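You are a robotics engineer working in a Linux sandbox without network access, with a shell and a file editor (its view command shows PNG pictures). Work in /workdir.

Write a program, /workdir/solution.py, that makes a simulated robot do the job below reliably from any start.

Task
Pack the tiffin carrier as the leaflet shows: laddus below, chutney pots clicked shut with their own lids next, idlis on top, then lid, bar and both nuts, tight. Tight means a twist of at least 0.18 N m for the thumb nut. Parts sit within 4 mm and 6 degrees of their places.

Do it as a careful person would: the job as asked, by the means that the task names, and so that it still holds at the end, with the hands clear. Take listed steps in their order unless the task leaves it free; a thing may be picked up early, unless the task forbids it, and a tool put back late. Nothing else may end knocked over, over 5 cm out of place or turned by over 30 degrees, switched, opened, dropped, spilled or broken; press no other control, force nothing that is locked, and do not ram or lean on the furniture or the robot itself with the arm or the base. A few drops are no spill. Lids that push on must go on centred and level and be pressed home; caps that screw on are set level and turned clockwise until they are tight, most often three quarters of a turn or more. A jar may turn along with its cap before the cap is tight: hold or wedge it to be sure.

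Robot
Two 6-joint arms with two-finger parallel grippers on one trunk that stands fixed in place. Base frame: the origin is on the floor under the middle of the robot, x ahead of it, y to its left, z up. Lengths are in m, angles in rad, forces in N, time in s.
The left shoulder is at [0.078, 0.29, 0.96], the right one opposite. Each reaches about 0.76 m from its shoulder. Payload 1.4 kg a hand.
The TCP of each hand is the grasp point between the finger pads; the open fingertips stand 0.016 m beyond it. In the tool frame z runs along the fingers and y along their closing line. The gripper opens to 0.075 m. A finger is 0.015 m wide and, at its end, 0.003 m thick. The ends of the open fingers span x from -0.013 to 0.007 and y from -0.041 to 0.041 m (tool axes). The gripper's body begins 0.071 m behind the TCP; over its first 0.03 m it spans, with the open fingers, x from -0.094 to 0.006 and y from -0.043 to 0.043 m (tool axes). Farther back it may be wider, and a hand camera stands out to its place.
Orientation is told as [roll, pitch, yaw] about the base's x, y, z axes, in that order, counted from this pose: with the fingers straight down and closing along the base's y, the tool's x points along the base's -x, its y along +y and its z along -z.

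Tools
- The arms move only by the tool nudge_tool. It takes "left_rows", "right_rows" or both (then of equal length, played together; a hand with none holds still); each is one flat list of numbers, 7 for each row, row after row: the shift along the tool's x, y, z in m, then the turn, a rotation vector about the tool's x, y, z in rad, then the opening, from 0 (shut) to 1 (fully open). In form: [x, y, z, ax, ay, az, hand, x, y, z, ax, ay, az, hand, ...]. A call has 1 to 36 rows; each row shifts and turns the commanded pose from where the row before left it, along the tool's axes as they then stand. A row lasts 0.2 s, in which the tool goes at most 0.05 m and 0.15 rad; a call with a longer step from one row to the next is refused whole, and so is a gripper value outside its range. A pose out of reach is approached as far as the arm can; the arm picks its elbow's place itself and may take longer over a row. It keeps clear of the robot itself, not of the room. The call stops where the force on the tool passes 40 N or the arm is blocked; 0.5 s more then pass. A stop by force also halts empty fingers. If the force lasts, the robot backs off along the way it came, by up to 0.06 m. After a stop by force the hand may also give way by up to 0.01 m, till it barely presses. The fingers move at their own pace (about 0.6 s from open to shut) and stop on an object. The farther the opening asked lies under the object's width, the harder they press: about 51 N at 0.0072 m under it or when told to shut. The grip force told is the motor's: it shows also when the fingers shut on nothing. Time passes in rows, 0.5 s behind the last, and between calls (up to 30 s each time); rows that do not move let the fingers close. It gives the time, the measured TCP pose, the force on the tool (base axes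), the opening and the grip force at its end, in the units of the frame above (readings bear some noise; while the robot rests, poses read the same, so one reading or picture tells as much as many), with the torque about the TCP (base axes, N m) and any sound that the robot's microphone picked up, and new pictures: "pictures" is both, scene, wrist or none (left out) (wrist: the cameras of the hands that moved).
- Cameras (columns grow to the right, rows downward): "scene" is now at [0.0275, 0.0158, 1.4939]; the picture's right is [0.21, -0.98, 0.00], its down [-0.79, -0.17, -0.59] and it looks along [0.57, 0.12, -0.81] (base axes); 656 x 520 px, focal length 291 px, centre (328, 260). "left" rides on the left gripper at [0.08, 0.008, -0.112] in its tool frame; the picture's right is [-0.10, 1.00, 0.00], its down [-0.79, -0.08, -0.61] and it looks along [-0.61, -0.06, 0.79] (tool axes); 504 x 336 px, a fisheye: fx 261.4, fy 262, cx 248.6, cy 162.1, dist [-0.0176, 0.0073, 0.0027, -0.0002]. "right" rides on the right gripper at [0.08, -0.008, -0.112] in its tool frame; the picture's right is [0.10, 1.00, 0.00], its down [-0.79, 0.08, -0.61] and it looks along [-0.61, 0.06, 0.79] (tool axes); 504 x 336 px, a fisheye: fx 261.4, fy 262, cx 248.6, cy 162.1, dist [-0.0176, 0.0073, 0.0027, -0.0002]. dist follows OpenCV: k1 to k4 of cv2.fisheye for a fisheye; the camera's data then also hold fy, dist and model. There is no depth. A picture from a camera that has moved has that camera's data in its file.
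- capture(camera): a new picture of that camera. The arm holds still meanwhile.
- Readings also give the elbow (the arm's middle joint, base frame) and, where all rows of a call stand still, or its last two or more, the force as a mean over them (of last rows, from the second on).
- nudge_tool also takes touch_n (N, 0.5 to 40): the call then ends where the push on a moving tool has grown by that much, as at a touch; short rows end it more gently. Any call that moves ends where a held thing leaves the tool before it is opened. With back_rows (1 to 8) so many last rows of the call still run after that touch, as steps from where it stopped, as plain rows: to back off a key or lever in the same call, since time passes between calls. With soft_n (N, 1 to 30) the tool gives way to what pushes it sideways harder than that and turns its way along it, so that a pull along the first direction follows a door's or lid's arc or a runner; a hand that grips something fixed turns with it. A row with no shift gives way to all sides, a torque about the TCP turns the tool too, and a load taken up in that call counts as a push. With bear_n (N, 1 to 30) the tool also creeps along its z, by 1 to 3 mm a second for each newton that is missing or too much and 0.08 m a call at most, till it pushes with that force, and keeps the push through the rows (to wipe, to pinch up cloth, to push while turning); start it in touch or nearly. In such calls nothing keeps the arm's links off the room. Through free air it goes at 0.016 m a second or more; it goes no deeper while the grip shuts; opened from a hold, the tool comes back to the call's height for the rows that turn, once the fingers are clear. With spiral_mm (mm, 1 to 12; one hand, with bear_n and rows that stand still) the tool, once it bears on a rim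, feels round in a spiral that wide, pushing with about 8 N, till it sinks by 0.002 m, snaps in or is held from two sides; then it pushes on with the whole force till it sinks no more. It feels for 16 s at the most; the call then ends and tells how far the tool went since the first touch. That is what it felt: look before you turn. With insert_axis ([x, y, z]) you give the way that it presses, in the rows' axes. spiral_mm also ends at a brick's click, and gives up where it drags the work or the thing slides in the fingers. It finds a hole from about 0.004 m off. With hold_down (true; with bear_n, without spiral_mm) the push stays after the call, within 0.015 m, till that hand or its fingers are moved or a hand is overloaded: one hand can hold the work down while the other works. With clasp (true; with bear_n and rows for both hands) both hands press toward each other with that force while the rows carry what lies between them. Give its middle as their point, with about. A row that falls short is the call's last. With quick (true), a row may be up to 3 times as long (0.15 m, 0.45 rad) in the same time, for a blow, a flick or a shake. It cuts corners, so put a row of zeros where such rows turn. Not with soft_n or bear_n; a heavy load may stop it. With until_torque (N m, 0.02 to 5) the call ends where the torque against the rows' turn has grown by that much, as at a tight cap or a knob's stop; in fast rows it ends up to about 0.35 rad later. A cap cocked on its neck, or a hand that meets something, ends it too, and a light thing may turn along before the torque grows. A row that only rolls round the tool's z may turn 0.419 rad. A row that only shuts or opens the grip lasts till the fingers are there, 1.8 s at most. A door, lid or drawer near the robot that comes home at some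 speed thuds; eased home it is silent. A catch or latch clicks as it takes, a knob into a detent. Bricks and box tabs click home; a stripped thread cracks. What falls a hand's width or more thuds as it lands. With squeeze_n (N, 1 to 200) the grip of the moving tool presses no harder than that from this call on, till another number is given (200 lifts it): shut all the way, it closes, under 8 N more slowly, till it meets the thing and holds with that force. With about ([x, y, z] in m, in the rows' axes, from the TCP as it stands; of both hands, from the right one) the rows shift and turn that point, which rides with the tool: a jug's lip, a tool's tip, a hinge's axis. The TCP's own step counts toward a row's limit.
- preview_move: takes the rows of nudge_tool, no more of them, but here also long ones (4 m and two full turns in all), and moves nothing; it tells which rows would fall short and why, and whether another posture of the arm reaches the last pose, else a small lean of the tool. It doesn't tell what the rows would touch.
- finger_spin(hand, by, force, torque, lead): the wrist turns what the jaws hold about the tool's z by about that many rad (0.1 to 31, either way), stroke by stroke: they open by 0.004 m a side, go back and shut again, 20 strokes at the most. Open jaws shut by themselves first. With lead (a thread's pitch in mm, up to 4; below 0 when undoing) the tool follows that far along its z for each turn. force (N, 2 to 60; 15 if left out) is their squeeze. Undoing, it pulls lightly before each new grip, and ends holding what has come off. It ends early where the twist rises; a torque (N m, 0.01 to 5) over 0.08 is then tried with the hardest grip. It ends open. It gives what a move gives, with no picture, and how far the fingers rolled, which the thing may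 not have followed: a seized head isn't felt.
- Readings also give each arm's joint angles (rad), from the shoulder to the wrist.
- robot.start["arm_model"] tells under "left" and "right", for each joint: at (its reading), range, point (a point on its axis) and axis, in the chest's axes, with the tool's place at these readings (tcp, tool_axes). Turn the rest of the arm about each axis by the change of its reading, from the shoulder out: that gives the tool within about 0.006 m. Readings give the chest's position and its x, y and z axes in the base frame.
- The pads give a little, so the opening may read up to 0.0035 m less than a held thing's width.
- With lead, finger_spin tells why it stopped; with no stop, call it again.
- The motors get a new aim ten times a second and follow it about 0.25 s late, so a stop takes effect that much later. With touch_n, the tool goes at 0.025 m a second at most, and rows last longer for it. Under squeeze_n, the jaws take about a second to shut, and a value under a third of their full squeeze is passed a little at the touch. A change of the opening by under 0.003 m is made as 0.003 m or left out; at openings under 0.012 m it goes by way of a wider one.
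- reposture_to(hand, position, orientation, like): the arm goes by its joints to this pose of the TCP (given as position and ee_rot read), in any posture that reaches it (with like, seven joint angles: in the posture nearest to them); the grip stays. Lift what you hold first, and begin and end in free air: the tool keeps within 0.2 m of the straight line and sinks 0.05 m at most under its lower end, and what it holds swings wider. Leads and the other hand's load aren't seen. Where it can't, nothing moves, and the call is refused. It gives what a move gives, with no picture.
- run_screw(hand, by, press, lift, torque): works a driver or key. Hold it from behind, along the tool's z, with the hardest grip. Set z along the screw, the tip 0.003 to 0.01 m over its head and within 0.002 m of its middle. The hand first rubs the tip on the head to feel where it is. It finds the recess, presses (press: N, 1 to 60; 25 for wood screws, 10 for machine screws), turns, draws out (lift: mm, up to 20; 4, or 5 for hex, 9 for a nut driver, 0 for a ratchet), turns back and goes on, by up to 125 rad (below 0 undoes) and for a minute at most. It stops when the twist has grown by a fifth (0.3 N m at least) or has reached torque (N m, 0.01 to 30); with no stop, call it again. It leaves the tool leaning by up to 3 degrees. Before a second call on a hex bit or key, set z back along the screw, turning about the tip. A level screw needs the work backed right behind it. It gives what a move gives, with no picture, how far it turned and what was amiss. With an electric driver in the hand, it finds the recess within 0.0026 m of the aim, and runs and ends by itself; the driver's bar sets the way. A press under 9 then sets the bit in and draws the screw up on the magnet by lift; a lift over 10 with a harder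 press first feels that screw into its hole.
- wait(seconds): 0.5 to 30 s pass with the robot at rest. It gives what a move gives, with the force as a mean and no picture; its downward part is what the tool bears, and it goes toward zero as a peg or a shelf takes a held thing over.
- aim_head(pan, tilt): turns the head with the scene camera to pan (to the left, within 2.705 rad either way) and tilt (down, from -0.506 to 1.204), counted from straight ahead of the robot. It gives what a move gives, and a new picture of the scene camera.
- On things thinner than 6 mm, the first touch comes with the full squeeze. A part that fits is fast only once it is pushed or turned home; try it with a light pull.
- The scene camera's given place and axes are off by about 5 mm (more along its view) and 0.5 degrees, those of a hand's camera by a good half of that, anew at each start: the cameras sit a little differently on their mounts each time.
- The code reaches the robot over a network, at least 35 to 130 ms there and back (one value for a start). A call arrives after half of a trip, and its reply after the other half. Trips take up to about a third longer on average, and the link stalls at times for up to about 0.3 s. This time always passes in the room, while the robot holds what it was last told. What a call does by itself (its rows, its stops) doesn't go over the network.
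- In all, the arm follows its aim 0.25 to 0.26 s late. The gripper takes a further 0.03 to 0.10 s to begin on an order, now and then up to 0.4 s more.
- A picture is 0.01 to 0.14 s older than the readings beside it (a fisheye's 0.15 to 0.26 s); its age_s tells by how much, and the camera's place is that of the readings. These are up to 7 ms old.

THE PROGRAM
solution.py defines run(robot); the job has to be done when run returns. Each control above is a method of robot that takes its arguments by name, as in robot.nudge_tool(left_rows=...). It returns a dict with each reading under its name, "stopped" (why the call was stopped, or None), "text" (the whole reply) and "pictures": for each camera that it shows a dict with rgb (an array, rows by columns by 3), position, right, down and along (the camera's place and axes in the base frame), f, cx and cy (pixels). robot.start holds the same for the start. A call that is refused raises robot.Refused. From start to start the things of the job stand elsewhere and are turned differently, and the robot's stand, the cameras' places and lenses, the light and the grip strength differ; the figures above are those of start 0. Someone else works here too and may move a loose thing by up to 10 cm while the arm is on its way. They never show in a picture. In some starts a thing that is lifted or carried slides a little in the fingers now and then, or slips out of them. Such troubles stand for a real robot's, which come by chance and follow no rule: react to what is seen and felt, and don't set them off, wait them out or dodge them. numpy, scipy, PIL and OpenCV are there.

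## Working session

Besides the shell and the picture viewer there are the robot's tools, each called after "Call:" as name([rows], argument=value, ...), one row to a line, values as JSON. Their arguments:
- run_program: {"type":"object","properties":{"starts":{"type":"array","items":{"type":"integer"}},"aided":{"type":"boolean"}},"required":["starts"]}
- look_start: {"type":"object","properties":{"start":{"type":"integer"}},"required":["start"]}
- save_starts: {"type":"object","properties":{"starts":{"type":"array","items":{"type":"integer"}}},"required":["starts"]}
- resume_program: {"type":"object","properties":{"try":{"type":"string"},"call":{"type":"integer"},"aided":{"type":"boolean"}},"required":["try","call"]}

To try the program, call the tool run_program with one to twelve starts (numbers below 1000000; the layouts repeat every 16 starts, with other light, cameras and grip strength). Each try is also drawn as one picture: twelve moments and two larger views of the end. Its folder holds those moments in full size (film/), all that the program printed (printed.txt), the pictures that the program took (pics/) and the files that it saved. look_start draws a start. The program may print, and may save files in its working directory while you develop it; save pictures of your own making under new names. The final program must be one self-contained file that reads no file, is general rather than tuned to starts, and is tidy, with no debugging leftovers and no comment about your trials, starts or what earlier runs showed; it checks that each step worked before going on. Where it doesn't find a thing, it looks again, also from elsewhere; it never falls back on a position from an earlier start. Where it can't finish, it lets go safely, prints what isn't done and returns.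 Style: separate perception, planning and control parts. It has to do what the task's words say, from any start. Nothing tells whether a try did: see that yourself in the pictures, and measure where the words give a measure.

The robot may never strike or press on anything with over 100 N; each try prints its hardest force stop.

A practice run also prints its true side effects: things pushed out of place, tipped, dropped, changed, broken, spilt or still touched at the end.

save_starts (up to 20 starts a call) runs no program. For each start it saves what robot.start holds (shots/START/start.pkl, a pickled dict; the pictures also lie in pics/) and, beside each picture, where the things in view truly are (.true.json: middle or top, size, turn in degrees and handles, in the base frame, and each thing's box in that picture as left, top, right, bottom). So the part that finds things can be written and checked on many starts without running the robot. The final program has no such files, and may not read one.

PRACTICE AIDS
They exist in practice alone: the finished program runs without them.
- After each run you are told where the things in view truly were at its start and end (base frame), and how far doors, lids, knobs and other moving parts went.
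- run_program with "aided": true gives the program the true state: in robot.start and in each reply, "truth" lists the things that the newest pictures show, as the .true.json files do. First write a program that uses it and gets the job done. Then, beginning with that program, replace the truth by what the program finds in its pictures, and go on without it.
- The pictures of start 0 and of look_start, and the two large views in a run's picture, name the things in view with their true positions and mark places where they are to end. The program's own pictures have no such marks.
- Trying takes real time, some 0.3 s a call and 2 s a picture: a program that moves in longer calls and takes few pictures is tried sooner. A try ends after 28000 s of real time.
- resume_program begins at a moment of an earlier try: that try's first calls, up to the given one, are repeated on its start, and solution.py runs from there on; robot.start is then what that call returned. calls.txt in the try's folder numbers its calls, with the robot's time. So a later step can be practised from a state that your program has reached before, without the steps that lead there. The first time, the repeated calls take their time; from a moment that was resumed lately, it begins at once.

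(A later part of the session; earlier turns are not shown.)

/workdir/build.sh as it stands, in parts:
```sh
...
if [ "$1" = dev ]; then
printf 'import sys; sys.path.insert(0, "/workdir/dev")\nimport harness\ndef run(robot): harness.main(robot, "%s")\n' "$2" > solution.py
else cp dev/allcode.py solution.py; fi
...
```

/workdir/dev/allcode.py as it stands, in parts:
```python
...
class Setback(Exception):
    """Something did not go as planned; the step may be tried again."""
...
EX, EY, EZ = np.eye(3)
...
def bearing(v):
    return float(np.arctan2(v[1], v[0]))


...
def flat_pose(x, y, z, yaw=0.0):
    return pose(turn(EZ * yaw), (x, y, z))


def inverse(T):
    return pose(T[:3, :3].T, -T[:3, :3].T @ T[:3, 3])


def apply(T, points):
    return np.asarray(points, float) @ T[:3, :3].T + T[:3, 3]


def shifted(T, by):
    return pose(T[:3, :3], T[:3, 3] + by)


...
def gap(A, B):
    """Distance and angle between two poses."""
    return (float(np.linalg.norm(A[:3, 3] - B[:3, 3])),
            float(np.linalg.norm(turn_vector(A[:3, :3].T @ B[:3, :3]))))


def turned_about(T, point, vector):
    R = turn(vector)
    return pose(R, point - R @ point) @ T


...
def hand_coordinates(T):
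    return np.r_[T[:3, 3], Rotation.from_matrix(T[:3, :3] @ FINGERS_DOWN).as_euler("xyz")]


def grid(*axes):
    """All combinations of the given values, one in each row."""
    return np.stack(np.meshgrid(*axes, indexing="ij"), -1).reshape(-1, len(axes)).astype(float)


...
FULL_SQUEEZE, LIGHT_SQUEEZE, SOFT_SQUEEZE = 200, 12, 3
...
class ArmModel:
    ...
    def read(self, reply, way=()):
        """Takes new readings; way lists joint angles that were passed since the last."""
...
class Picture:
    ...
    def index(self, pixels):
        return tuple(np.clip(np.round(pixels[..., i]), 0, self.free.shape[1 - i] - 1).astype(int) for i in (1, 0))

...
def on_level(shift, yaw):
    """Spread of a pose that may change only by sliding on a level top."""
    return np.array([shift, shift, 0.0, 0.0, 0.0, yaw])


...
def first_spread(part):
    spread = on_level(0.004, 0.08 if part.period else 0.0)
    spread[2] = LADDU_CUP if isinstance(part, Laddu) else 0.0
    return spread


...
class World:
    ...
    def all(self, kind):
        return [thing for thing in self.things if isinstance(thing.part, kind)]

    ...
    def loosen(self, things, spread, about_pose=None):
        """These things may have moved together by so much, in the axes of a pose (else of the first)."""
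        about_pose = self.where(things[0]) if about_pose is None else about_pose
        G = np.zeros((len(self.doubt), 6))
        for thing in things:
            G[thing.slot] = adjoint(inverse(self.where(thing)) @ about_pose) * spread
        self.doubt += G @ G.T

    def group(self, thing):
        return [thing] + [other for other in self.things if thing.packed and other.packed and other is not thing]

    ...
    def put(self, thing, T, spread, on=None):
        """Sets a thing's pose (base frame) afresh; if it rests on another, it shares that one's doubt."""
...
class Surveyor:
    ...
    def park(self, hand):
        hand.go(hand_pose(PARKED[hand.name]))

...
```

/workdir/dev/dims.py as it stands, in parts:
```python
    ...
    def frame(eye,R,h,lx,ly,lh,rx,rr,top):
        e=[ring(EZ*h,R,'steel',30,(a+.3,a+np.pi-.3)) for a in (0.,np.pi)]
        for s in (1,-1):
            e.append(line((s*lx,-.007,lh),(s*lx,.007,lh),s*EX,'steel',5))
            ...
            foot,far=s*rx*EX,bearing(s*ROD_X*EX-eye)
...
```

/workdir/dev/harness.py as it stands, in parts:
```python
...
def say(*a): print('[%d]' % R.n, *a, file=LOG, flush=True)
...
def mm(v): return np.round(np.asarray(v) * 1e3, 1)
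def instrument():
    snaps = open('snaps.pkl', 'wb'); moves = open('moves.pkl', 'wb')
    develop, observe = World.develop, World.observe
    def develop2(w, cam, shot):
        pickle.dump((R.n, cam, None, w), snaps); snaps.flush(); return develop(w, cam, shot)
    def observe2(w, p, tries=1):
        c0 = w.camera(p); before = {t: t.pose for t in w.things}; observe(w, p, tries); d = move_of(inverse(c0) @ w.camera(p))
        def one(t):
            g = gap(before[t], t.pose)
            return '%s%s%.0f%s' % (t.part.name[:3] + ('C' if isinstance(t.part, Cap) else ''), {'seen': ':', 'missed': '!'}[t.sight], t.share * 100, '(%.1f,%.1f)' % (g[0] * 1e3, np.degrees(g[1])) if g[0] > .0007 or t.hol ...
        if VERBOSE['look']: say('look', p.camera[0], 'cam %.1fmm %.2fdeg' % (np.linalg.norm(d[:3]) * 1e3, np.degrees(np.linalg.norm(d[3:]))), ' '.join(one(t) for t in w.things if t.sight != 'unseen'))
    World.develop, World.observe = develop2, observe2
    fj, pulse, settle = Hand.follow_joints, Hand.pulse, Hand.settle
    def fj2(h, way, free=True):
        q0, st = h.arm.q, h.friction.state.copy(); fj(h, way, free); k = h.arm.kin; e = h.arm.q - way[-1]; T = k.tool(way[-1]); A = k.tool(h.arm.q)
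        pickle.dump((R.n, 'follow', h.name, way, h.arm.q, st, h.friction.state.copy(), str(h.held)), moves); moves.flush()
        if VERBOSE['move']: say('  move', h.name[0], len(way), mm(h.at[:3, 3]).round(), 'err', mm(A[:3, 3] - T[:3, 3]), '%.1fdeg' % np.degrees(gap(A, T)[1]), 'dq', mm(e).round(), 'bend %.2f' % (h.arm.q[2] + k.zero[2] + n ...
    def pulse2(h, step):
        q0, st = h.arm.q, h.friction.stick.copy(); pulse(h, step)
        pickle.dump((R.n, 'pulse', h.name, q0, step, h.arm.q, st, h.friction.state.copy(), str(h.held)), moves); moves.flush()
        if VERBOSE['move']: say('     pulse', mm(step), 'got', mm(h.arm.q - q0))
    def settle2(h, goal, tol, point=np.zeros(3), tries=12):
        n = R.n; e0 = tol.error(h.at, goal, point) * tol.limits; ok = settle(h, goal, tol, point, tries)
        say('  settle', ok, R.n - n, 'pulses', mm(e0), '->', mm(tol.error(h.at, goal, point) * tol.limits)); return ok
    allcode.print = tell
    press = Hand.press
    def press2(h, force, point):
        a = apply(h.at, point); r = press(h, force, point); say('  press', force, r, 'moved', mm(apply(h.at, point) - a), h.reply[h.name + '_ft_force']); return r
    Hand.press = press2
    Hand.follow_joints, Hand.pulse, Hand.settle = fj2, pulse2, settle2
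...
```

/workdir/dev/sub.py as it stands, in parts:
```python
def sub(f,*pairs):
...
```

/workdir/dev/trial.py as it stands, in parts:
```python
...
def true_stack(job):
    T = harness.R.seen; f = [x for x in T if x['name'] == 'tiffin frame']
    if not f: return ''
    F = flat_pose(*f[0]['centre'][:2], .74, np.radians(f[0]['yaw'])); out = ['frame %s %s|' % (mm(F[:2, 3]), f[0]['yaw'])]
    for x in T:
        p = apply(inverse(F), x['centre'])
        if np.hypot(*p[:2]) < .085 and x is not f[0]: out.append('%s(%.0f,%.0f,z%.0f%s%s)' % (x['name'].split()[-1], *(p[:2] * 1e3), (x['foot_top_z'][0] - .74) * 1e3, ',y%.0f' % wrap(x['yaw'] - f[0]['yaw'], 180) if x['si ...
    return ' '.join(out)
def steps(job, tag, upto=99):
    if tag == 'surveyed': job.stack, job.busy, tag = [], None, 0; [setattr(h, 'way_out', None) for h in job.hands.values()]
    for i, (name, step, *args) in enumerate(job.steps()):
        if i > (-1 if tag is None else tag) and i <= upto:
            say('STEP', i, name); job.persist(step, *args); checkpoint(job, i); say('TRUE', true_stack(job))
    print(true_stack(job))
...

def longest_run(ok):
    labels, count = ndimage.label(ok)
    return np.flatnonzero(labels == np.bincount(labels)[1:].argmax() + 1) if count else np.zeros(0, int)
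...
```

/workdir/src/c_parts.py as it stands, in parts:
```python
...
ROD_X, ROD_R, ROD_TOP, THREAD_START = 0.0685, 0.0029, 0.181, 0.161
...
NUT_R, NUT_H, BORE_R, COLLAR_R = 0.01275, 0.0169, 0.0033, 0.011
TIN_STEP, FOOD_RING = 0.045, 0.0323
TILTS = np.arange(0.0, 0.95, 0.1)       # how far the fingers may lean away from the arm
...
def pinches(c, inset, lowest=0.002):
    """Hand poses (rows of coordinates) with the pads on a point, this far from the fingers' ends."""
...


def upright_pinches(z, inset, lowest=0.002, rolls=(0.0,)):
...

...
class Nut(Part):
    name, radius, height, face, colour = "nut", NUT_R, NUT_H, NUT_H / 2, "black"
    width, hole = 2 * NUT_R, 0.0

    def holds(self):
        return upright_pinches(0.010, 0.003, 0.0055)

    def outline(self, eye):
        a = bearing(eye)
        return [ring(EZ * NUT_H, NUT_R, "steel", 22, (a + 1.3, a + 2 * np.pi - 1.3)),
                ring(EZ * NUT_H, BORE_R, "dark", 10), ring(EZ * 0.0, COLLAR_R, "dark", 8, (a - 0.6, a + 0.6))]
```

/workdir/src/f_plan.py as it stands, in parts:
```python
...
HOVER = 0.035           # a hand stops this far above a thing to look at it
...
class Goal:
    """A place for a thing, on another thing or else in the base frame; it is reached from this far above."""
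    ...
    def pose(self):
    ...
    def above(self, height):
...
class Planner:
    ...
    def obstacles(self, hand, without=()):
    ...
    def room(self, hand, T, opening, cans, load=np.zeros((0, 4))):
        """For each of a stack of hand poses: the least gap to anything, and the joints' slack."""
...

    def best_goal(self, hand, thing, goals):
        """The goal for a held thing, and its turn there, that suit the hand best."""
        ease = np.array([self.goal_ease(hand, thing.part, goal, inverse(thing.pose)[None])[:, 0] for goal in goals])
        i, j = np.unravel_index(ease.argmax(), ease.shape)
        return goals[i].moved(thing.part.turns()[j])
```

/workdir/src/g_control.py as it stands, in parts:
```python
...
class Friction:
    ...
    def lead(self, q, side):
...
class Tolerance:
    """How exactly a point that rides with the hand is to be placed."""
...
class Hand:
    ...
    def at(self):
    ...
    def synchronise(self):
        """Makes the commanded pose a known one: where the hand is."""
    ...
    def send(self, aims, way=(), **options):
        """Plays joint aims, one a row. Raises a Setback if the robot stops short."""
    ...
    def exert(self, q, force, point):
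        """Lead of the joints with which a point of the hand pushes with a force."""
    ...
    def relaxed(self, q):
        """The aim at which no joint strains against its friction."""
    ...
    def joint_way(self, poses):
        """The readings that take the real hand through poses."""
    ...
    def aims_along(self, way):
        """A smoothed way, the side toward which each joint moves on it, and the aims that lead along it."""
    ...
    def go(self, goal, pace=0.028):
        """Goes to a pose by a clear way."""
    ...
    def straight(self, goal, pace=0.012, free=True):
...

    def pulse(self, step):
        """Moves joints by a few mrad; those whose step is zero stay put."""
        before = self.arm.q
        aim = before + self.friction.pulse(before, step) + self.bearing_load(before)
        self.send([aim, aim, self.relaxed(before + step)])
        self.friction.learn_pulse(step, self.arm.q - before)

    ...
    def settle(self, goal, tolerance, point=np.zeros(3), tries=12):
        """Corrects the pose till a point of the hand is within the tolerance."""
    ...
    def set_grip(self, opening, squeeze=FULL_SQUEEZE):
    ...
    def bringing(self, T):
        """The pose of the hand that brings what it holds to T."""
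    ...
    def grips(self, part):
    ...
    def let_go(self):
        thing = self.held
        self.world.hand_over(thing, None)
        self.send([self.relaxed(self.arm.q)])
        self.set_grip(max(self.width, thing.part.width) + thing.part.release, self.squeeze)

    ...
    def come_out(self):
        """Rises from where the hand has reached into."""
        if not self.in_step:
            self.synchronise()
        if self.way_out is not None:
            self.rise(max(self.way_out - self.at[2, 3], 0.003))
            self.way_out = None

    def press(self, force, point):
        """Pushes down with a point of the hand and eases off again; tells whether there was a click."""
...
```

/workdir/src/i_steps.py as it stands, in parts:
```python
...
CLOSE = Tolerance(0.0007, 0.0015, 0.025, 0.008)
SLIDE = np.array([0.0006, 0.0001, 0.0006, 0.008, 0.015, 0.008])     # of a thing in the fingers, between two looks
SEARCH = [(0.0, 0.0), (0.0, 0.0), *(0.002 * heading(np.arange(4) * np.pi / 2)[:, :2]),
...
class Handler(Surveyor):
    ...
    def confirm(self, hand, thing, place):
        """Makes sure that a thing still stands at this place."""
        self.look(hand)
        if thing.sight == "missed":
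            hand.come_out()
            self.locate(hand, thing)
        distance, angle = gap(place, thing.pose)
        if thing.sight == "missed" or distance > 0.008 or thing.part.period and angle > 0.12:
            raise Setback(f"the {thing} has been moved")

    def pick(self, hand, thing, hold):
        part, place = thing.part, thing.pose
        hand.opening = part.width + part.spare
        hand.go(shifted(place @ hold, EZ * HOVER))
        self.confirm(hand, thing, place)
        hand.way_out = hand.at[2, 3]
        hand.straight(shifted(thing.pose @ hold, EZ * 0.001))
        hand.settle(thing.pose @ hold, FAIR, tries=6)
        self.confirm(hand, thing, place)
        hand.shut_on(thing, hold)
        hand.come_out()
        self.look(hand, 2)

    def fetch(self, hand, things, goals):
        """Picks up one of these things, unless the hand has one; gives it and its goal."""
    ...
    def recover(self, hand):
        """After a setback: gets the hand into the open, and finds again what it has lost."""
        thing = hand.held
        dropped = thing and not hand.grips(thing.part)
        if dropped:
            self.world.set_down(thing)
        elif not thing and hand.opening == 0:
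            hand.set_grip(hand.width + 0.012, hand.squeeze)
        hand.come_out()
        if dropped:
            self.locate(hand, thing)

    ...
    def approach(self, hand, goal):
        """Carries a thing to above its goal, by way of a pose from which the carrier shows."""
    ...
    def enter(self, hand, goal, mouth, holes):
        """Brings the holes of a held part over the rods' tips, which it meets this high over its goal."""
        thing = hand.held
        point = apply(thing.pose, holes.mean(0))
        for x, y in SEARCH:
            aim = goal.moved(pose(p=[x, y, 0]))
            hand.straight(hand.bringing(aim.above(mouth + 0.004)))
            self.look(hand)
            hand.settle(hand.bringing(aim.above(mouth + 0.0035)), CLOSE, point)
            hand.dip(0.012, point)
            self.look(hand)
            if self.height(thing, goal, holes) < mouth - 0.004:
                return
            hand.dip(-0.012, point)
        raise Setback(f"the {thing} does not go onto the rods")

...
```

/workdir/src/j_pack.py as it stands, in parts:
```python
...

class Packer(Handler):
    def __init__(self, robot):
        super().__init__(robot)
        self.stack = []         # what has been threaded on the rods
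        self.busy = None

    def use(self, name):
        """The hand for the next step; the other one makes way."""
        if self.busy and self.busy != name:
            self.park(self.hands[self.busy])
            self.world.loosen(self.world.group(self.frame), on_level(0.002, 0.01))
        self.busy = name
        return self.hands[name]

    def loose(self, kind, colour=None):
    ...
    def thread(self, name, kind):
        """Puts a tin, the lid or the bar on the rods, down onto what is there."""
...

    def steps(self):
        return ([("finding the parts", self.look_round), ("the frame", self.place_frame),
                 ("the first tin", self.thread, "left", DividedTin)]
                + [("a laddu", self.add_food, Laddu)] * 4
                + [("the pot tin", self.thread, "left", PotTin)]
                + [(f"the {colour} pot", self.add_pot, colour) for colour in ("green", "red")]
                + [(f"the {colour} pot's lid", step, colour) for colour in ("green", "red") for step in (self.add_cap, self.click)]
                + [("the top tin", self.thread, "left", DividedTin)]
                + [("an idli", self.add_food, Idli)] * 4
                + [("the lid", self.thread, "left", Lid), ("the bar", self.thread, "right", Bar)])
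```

View /workdir/runs/020_start2/film.png

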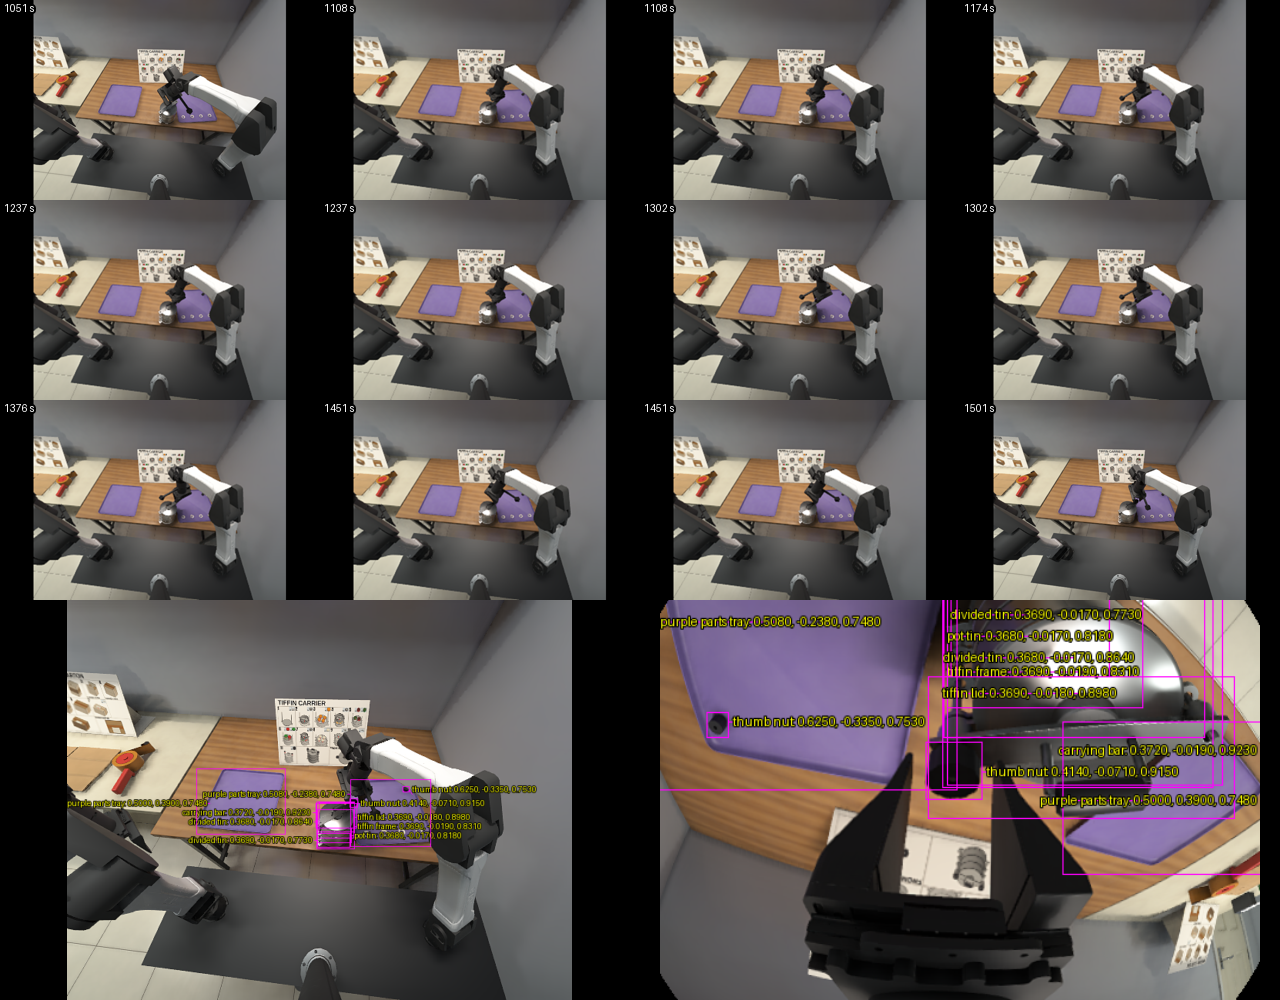

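```bash
cd /workdir
python3 - <<'E'
import sys; sys.path.insert(0,'/workdir/dev')
from sub import *
sub('c_parts.py','TIN_STEP, FOOD_RING','NUT_SLIDE, NUT_TRAVEL, PITCH = 0.008, 0.006, 0.001     # a nut slides onto its rod, then is screwed down\nTIN_STEP, FOOD_RING',
'''        return upright_pinches(0.010, 0.003, 0.0055)
''','''        return upright_pinches(0.010, 0.003, 0.0055)

    @staticmethod
    def turning_holds():
        """At these leans the wrist stays about over the nut while the hand turns round it."""
        return pinches(grid([0], [0], [0.010], [0], [-0.25, -0.35, -0.15, -0.5], [0]), 0.003, 0.005)
''','width, hole = 2 * NUT_R, 0.0','width, release, hole = 2 * NUT_R, 0.012, 0.0')
sub('f_plan.py','''    def best_goal(self''','''    def stroke(self, hand, place, hold, opening, without=()):
        """The longest clockwise turn that a hand can make round a place: the place's pose at its start, and its angle."""
        outward = bearing(place - self.world.arms[hand].kin.shoulder) - hand_coordinates(hold)[5]
        T = np.array([flat_pose(*place, outward + yaw) for yaw in np.linspace(-1.7, 1.7, 69)])
        gaps, slack = self.room(hand, T @ hold, opening, self.obstacles(hand, without))
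        runs = ndimage.label((gaps > 0.002) & (slack > 0.12))[0]
        longest = np.flatnonzero(runs == np.bincount(runs, runs > 0).argmax())
        return T[longest[-1]], 0.05 * (len(longest) - 1) * runs.any()

    def best_goal(self''')
sub('g_control.py','''    def pulse(self, step):''','''    def spin(self, angle, point, push=0.0, **options):
        """Turns the hand about the upright through one of its points, pushing down; it stays strained."""
        start, steps = self.at, np.r_[0.3, np.ones(int(abs(angle) / 0.125)), 0.5, 0.2]
        poses = [turned_about(start, apply(start, point), EZ * angle * t) for t in np.cumsum(steps) / steps.sum()]
        way, _, aims = self.aims_along(self.joint_way(poses))
        self.send(aims + self.exert(way, -EZ * push, point), way[:-3], **options)

    def twist(self, point):
        """Clockwise torque of the motors about the upright through a point of the hand, their friction included."""
        lever = -self.at[:3, :3] @ point
        return self.reply[self.name + "_torque"][2] + np.cross(lever, self.reply[self.name + "_ft_force"])[2]

    def wind(self, point, step, count):
        """Turns clockwise about the upright through a point in small steps, and yields the twist after each."""
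        start = self.at
        way = self.joint_way([turned_about(start, apply(start, point), -EZ * step * (i + 1)) for i in range(count)])
        for q in way[1:]:
            self.send([q + self.friction.lead(q, np.clip((q - way[0]) / 0.004, -1, 1))] * 2)
            yield self.twist(point)

    def relax(self):
        if not self.in_step:
            self.synchronise()
        self.send([self.relaxed(self.arm.q)])

    def pulse(self, step):''','''        self.send([self.relaxed(self.arm.q)])
        self.set_grip(max''','''        self.relax()
        self.set_grip(max''')
sub('i_steps.py','''SLIDE = np''','''CENTRED = Tolerance(0.0005, 0.0015, 0.025, 0.1)
SLIDE = np''','hand.settle(hand.bringing(aim.above(mouth + 0.0035)), CLOSE, point)','hand.settle(hand.bringing(aim.above(mouth + 0.0035)), CLOSE if thing.part.period else CENTRED, point)')
sub('j_pack.py','''    def steps(self):''','''    # ---- the nuts ----

    def add_nut(self, side):
        """Sets a nut on a rod and starts it on the thread."""
        hand = self.use("right")
        rod = Goal(self.frame, pose(p=[side * ROD_X, 0, ROD_TOP - NUT_SLIDE]), NUT_SLIDE + 0.016)
        nut, _ = self.fetch(hand, self.loose(Nut), [rod])
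        start, angle = self.planner.stroke(hand.name, rod.pose[:3, 3], inverse(nut.pose), hand.width + nut.part.release)
        goal = Goal(self.frame, inverse(self.frame.pose) @ start, rod.lift)
        self.approach(hand, goal)
        self.enter(hand, goal, NUT_SLIDE, np.zeros((1, 3)))
        hand.spin(-angle, nut.pose[:3, 3], 2.0)
        self.nuts[side] = nut
        hand.let_go()
        self.world.put(nut, rod.above(-PITCH * angle / (2 * np.pi)), np.array([0.0007, 0.0007, 0.0007, 0.01, 0.01, 0.0]), self.frame)
        nut.packed = True

    def nut_gap(self, nut):
        """How far a nut has yet to go down its rod."""
        return nut.pose[2, 3] - (self.frame.pose[2, 3] + ROD_TOP - NUT_SLIDE - NUT_TRAVEL)

    def reach_round(self, hand, nut, most=np.inf):
        """Brings the open fingers round a nut, ready for a stroke; gives the hand's point on its axis and the angle."""
        hand.relax()
        hand.set_grip(nut.part.width + nut.part.release, hand.squeeze)
        strokes = [(*self.planner.stroke(hand.name, nut.pose[:3, 3], hold, hand.opening, [nut]), hold) for hold in Nut.turning_holds()]
        start, angle, hold = max(strokes, key=lambda stroke: min(stroke[1], 2.5))
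        if angle < 0.5:
            raise Setback("there is no room to turn the nut")
        grip = inverse(nut.pose) @ start @ flat_pose(0, 0, 0, -max(angle - most, 0) / 2) @ hold
        point, place = inverse(hold)[:3, 3], nut.pose
        if np.linalg.norm(apply(hand.at, point) - place[:3, 3]) < 0.012:
            hand.spin(hand_coordinates(place @ grip)[5] - hand_coordinates(hand.at)[5], point)
            hand.relax()
        else:
            hand.come_out()
            hand.go(shifted(place @ grip, EZ * HOVER))
            self.confirm(hand, nut, place)
        hand.way_out = (place @ grip)[2, 3] + HOVER
        if gap(hand.at, nut.pose @ grip)[0] > 0.003:
            hand.straight(nut.pose @ grip)
        self.world.loosen(self.world.group(self.frame), on_level(0.001, 0.01))
        self.confirm(hand, nut, place)
        hand.settle(nut.pose @ grip, GRIPPING, point, 3)
        return point, min(angle, most)

    def pinch_nut(self, hand, nut, squeeze):
        hand.set_grip(0.0, squeeze)
        if not hand.grips(nut.part):
            raise Setback("the fingers missed the nut")

    def run_down(self, side, spare):
        """Turns a nut, stroke by stroke, till it bears on the bar or is only a spare distance short of it."""
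        hand, nut = self.use("right"), self.nuts[side]
        for _ in range(40):
            if self.nut_gap(nut) < spare:
                return
            point, angle = self.reach_round(hand, nut)
            self.pinch_nut(hand, nut, LIGHT_SQUEEZE)
            try:
                hand.spin(-angle, point, until_torque=SNUG_TWIST)
            except Stopped:
                if self.nut_gap(nut) < 0.002:
                    return
            else:
                nut.pose = shifted(nut.pose, -EZ * PITCH * angle / (2 * np.pi))
            self.world.loosen([nut], np.array([0, 0, 0.0002, 0, 0, 0]))
        raise Setback("the nut does not go down its rod")

    def tighten(self, side):
        """Turns a nut in small steps till the twist, beyond that of the empty hand, is well over what is asked."""
        hand, nut = self.use("right"), self.nuts[side]
        for _ in range(8):
            point, angle = self.reach_round(hand, nut, 1.4)
            idle = max(list(hand.wind(point, 0.025, 4))[1:])
            hand.relax()
            self.pinch_nut(hand, nut, FULL_SQUEEZE)
            for twist in hand.wind(point, 0.025, int(angle / 0.025) - 4):
                print("twist %.2f %.2f" % (twist, idle), "%.3f" % hand_coordinates(hand.at)[5])
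                if twist - idle > TIGHT_TWIST:
                    hand.relax()
                    hand.set_grip(nut.part.width + nut.part.release)
                    return
        raise Setback("the nut does not get tight")

    def steps(self):''','''("the bar", self.thread, "right", Bar)])''','''("the bar", self.thread, "right", Bar)]
                + [step for side in (1, -1) for step in (("a nut", self.add_nut, side), ("a nut", self.run_down, side, 0.001))]
                + [("a nut", self.run_down, side, -0.002) for side in (-1, 1)]
                + [("tightening the nuts", self.tighten, side) for side in (1, -1, 1)])''',
'''        self.busy = None

''','''        self.nuts = {}          # by the side of their rod
        self.busy = None

''','''class Packer(Handler):''','''SNUG_TWIST, TIGHT_TWIST = 0.12, 0.30
GRIPPING = Tolerance(0.0012, 0.002, 0.04, 0.15)


class Packer(Handler):''','''            self.park(self.hands[self.busy])''','''            self.hands[self.busy].come_out()
            self.park(self.hands[self.busy])''')
sub('i_steps.py','''        hand.opening = part.width + part.spare
''','''        hand.come_out()
        hand.opening = part.width + part.spare
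''')
sub('g_control.py','''        if self.way_out is not None:
            self.rise''','''        if self.way_out is not None:
            if self.opening == 0 and self.width > 0.003 and not self.held:
                self.relax()
                self.set_grip(self.width + 0.012, self.squeeze)
            self.rise''')
sub('i_steps.py','''        elif not thing and hand.opening == 0:
            hand.set_grip(hand.width + 0.012, hand.squeeze)
''','')
s=open('/workdir/dev/trial.py').read()
s=s[:s.index('def longest_run')]
s=s.replace("def steps(job, tag, upto=99):\n","""def steps(job, tag, upto=99):
    if not hasattr(job, 'nuts'):
        job.nuts = {}
        for n in job.world.all(Nut): job.world.put(n, n.pose, first_spread(n.part))
""").replace("',t%s' % x['tilt'] if x['tilt'] else ''","',t%s' % x['tilt'] if x['tilt'] else ''").replace("if x['size'][0] > .1 else","if x['size'][0] > .1 or 'nut' in x['name'] else")
open('/workdir/dev/trial.py','w').write(s)
s=open('/workdir/dev/harness.py').read()
s=s.replace("    allcode.print = tell\n","""    allcode.print = lambda *a: (say if str(a[0]).startswith('twist') else tell)(*a)
    spin = Hand.spin
    def spin2(h, angle, point, push=0.0, **kw):
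        T0 = h.at
        try: spin(h, angle, point, push, **kw)
        finally: say('  spin %.2f of %.2f' % (hand_coordinates(h.at)[5] - hand_coordinates(T0)[5], angle), 'err', mm(apply(h.at, point) - apply(T0, point)), 'twist %.2f' % h.twist(point), 'w', mm(h.width), ['%.1f' % ((t.pose[2, 3] - .74) * 1e3) for t in h.world.all(Nut) if t.packed])
    Hand.spin = spin2
""")
open('/workdir/dev/harness.py','w').write(s)
E
./build.sh dev steps
```

```text
(no output)
```

Call:
resume_program(try="017_start2", call=506, aided=true)

```text
start 2: the program ran to its end; ended at 1442 s after 147 calls; force stops 0; side effects: none; picture: runs/021_start2/film.png
truly, at the start (base frame, m): tiffin frame middle [0.47, 0.076, 0.831], turned 45.0 degrees; divided tin middle [0.424, 0.318, 0.768], turned -50.0 degrees; pot tin middle [0.576, 0.462, 0.768], turned -40.0 degrees; divided tin middle [0.576, 0.318, 0.768], turned -48.0 degrees; tiffin lid middle [0.424, 0.462, 0.753], turned -42.0 degrees; laddu middle [0.382, -0.149, 0.763], turned -81.0 degrees; idli middle [0.454, -0.137, 0.755], turned -81.0 degrees; laddu middle [0.393, -0.22, 0.763], turned -81.0 degrees; idli middle [0.483, -0.22, 0.755], turned -85.0 degrees; laddu middle [0.405, -0.291, 0.763], turned -81.0 degrees; idli middle [0.477, -0.279, 0.755], turned -81.0 degrees; laddu middle [0.417, -0.362, 0.763], turned -81.0 degrees; idli middle [0.489, -0.35, 0.755], turned -81.0 degrees; chutney pot middle [0.526, -0.125, 0.757], turned -81.0 degrees; chutney pot middle [0.561, -0.339, 0.757], turned -81.0 degrees; carrying bar middle [0.607, -0.171, 0.772], turned -81.0 degrees
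truly, at the end (base frame, m): tiffin frame middle [0.37, -0.02, 0.831], turned -48.0 degrees; divided tin middle [0.37, -0.019, 0.773], turned -47.0 degrees; pot tin middle [0.37, -0.019, 0.818], turned -48.0 degrees; divided tin middle [0.371, -0.019, 0.863], turned -48.0 degrees; tiffin lid middle [0.37, -0.02, 0.893], turned -48.0 degrees; carrying bar middle [0.371, -0.019, 0.919], turned -47.0 degrees; thumb nut middle [0.416, -0.071, 0.916], turned 61.0 degrees; thumb nut middle [0.323, 0.031, 0.921], turned -71.0 degrees; purple parts tray middle [0.508, -0.238, 0.748], turned -81.0 degrees; purple parts tray middle [0.5, 0.39, 0.748], turned -90.0 degrees
restored /workdir/runs/017_start2/ck_0506.pkl 20
[645] the fingers missed the nut
[647] the right hand cannot reach that far
[649] the right hand cannot reach that far
[651] the right hand cannot reach that far
[653] the right hand cannot reach that far
shifted(place @ grip, EZ * HOVER))
    ~~~~~~~^^^^^^^^^^^^^^^^^^^^^^^^^^^^^^^^^^^
  File "/workdir/dev/allcode.py", line 1768, in go
    self.follow(self.planner.timed(self.name, self.planner.route(self.name, goal, opening), opening, pace))
                                              ~~~~~~~~~~~~~~~~~~^^^^^^^^^^^^^^^^^^^^^^^^^^
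  File "/workdir/dev/allcode.py", line 1446, in route
    raise Setback(f"the {hand} hand cannot reach that far")
allcode.Setback: the right hand cannot reach that far

calls 653 clock 1442.3 real 523 cpu 9
```

```bash
cd /workdir; cut -c1-200 runs/021_start2/log.txt | grep -v -E "pulse \[|CHECKP|look r|settle|move r|spin [0-9]" | sed 's/  */ /g; s/\. / /g; s/tin([^)]*) //g' | awk '/\] twist/{printf "%s@%s ",$3,$5; t=1; next} {if(t)print ""; t=0; print}' | head -100
```

```text
[506] STEP 21 a nut
-3.05@-3.05 
[525] TRUE frame [370 -20.] -47.0| lid(0,0,z144,y-1) bar(-0,1,z151,y0) nut(69,-0,z172,y66)
[525] STEP 22 a nut
-3.40@-3.40 -3.40@-3.40 -3.40@-3.40 -3.40@-3.40 -3.40@-3.40 -3.40@-3.40 -3.40@-3.40 -3.39@-3.40 -3.39@-3.40 -3.39@-3.40 
[608] TRUE frame [370 -20.] -47.0| lid(0,0,z144,y-1) bar(-0,1,z151,y0) nut(69,-0,z167,y-72)
[608] STEP 23 a nut
-3.09@-3.10 
[633] TRUE frame [370 -20.] -48.0| lid(0,0,z144,y0) bar(-0,1,z151,y1) nut(69,0,z167,y-71) nut(-69,-1,z172,y-23)
[633] STEP 24 a nut
[645] the fingers missed the nut
[647] the right hand cannot reach that far
[649] the right hand cannot reach that far
[651] the right hand cannot reach that far
[653] the right hand cannot reach that far
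Traceback (most recent call last):
 File "/workdir/dev/harness.py", line 77, in main
 getattr(trial, name)(job, tag)
 ~~~~~~~~~~~~~~~~~~~~^^^^^^^^^^
 File "/workdir/dev/trial.py", line 21, in steps
 say('STEP', i, name); job.persist(step, *args); checkpoint(job, i); say('TRUE', true_stack(job))
 ~~~~~~~~~~~^^^^^^^^^^^^^
 File "/workdir/dev/allcode.py", line 2089, in persist
 return step(*arguments)
 File "/workdir/dev/allcode.py", line 2350, in run_down
 point, angle = self.reach_round(hand, nut)
 ~~~~~~~~~~~~~~~~^^^^^^^^^^^
 File "/workdir/dev/allcode.py", line 2329, in reach_round
 hand.go(shifted(place @ grip, EZ * HOVER))
 ~~~~~~~^^^^^^^^^^^^^^^^^^^^^^^^^^^^^^^^^^^
 File "/workdir/dev/allcode.py", line 1768, in go
 self.follow(self.planner.timed(self.name, self.planner.route(self.name, goal, opening), opening, pace))
 ~~~~~~~~~~~~~~~~~~^^^^^^^^^^^^^^^^^^^^^^^^^^
 File "/workdir/dev/allcode.py", line 1446, in route
 raise Setback(f"the {hand} hand cannot reach that far")
allcode.Setback: the right hand cannot reach that far
```

```bash
cd /workdir && ls && wc -l src/*.py
```

```text
build.sh
dev
pics
runs
shots
solution.py
src
start0
   159 src/a_geometry.py
   213 src/b_arm.py
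   295 src/c_parts.py
   239 src/d_picture.py
   396 src/e_world.py
   281 src/f_plan.py
   312 src/g_control.py
   110 src/h_job.py
   147 src/i_steps.py
   238 src/j_pack.py
  2390 total
```

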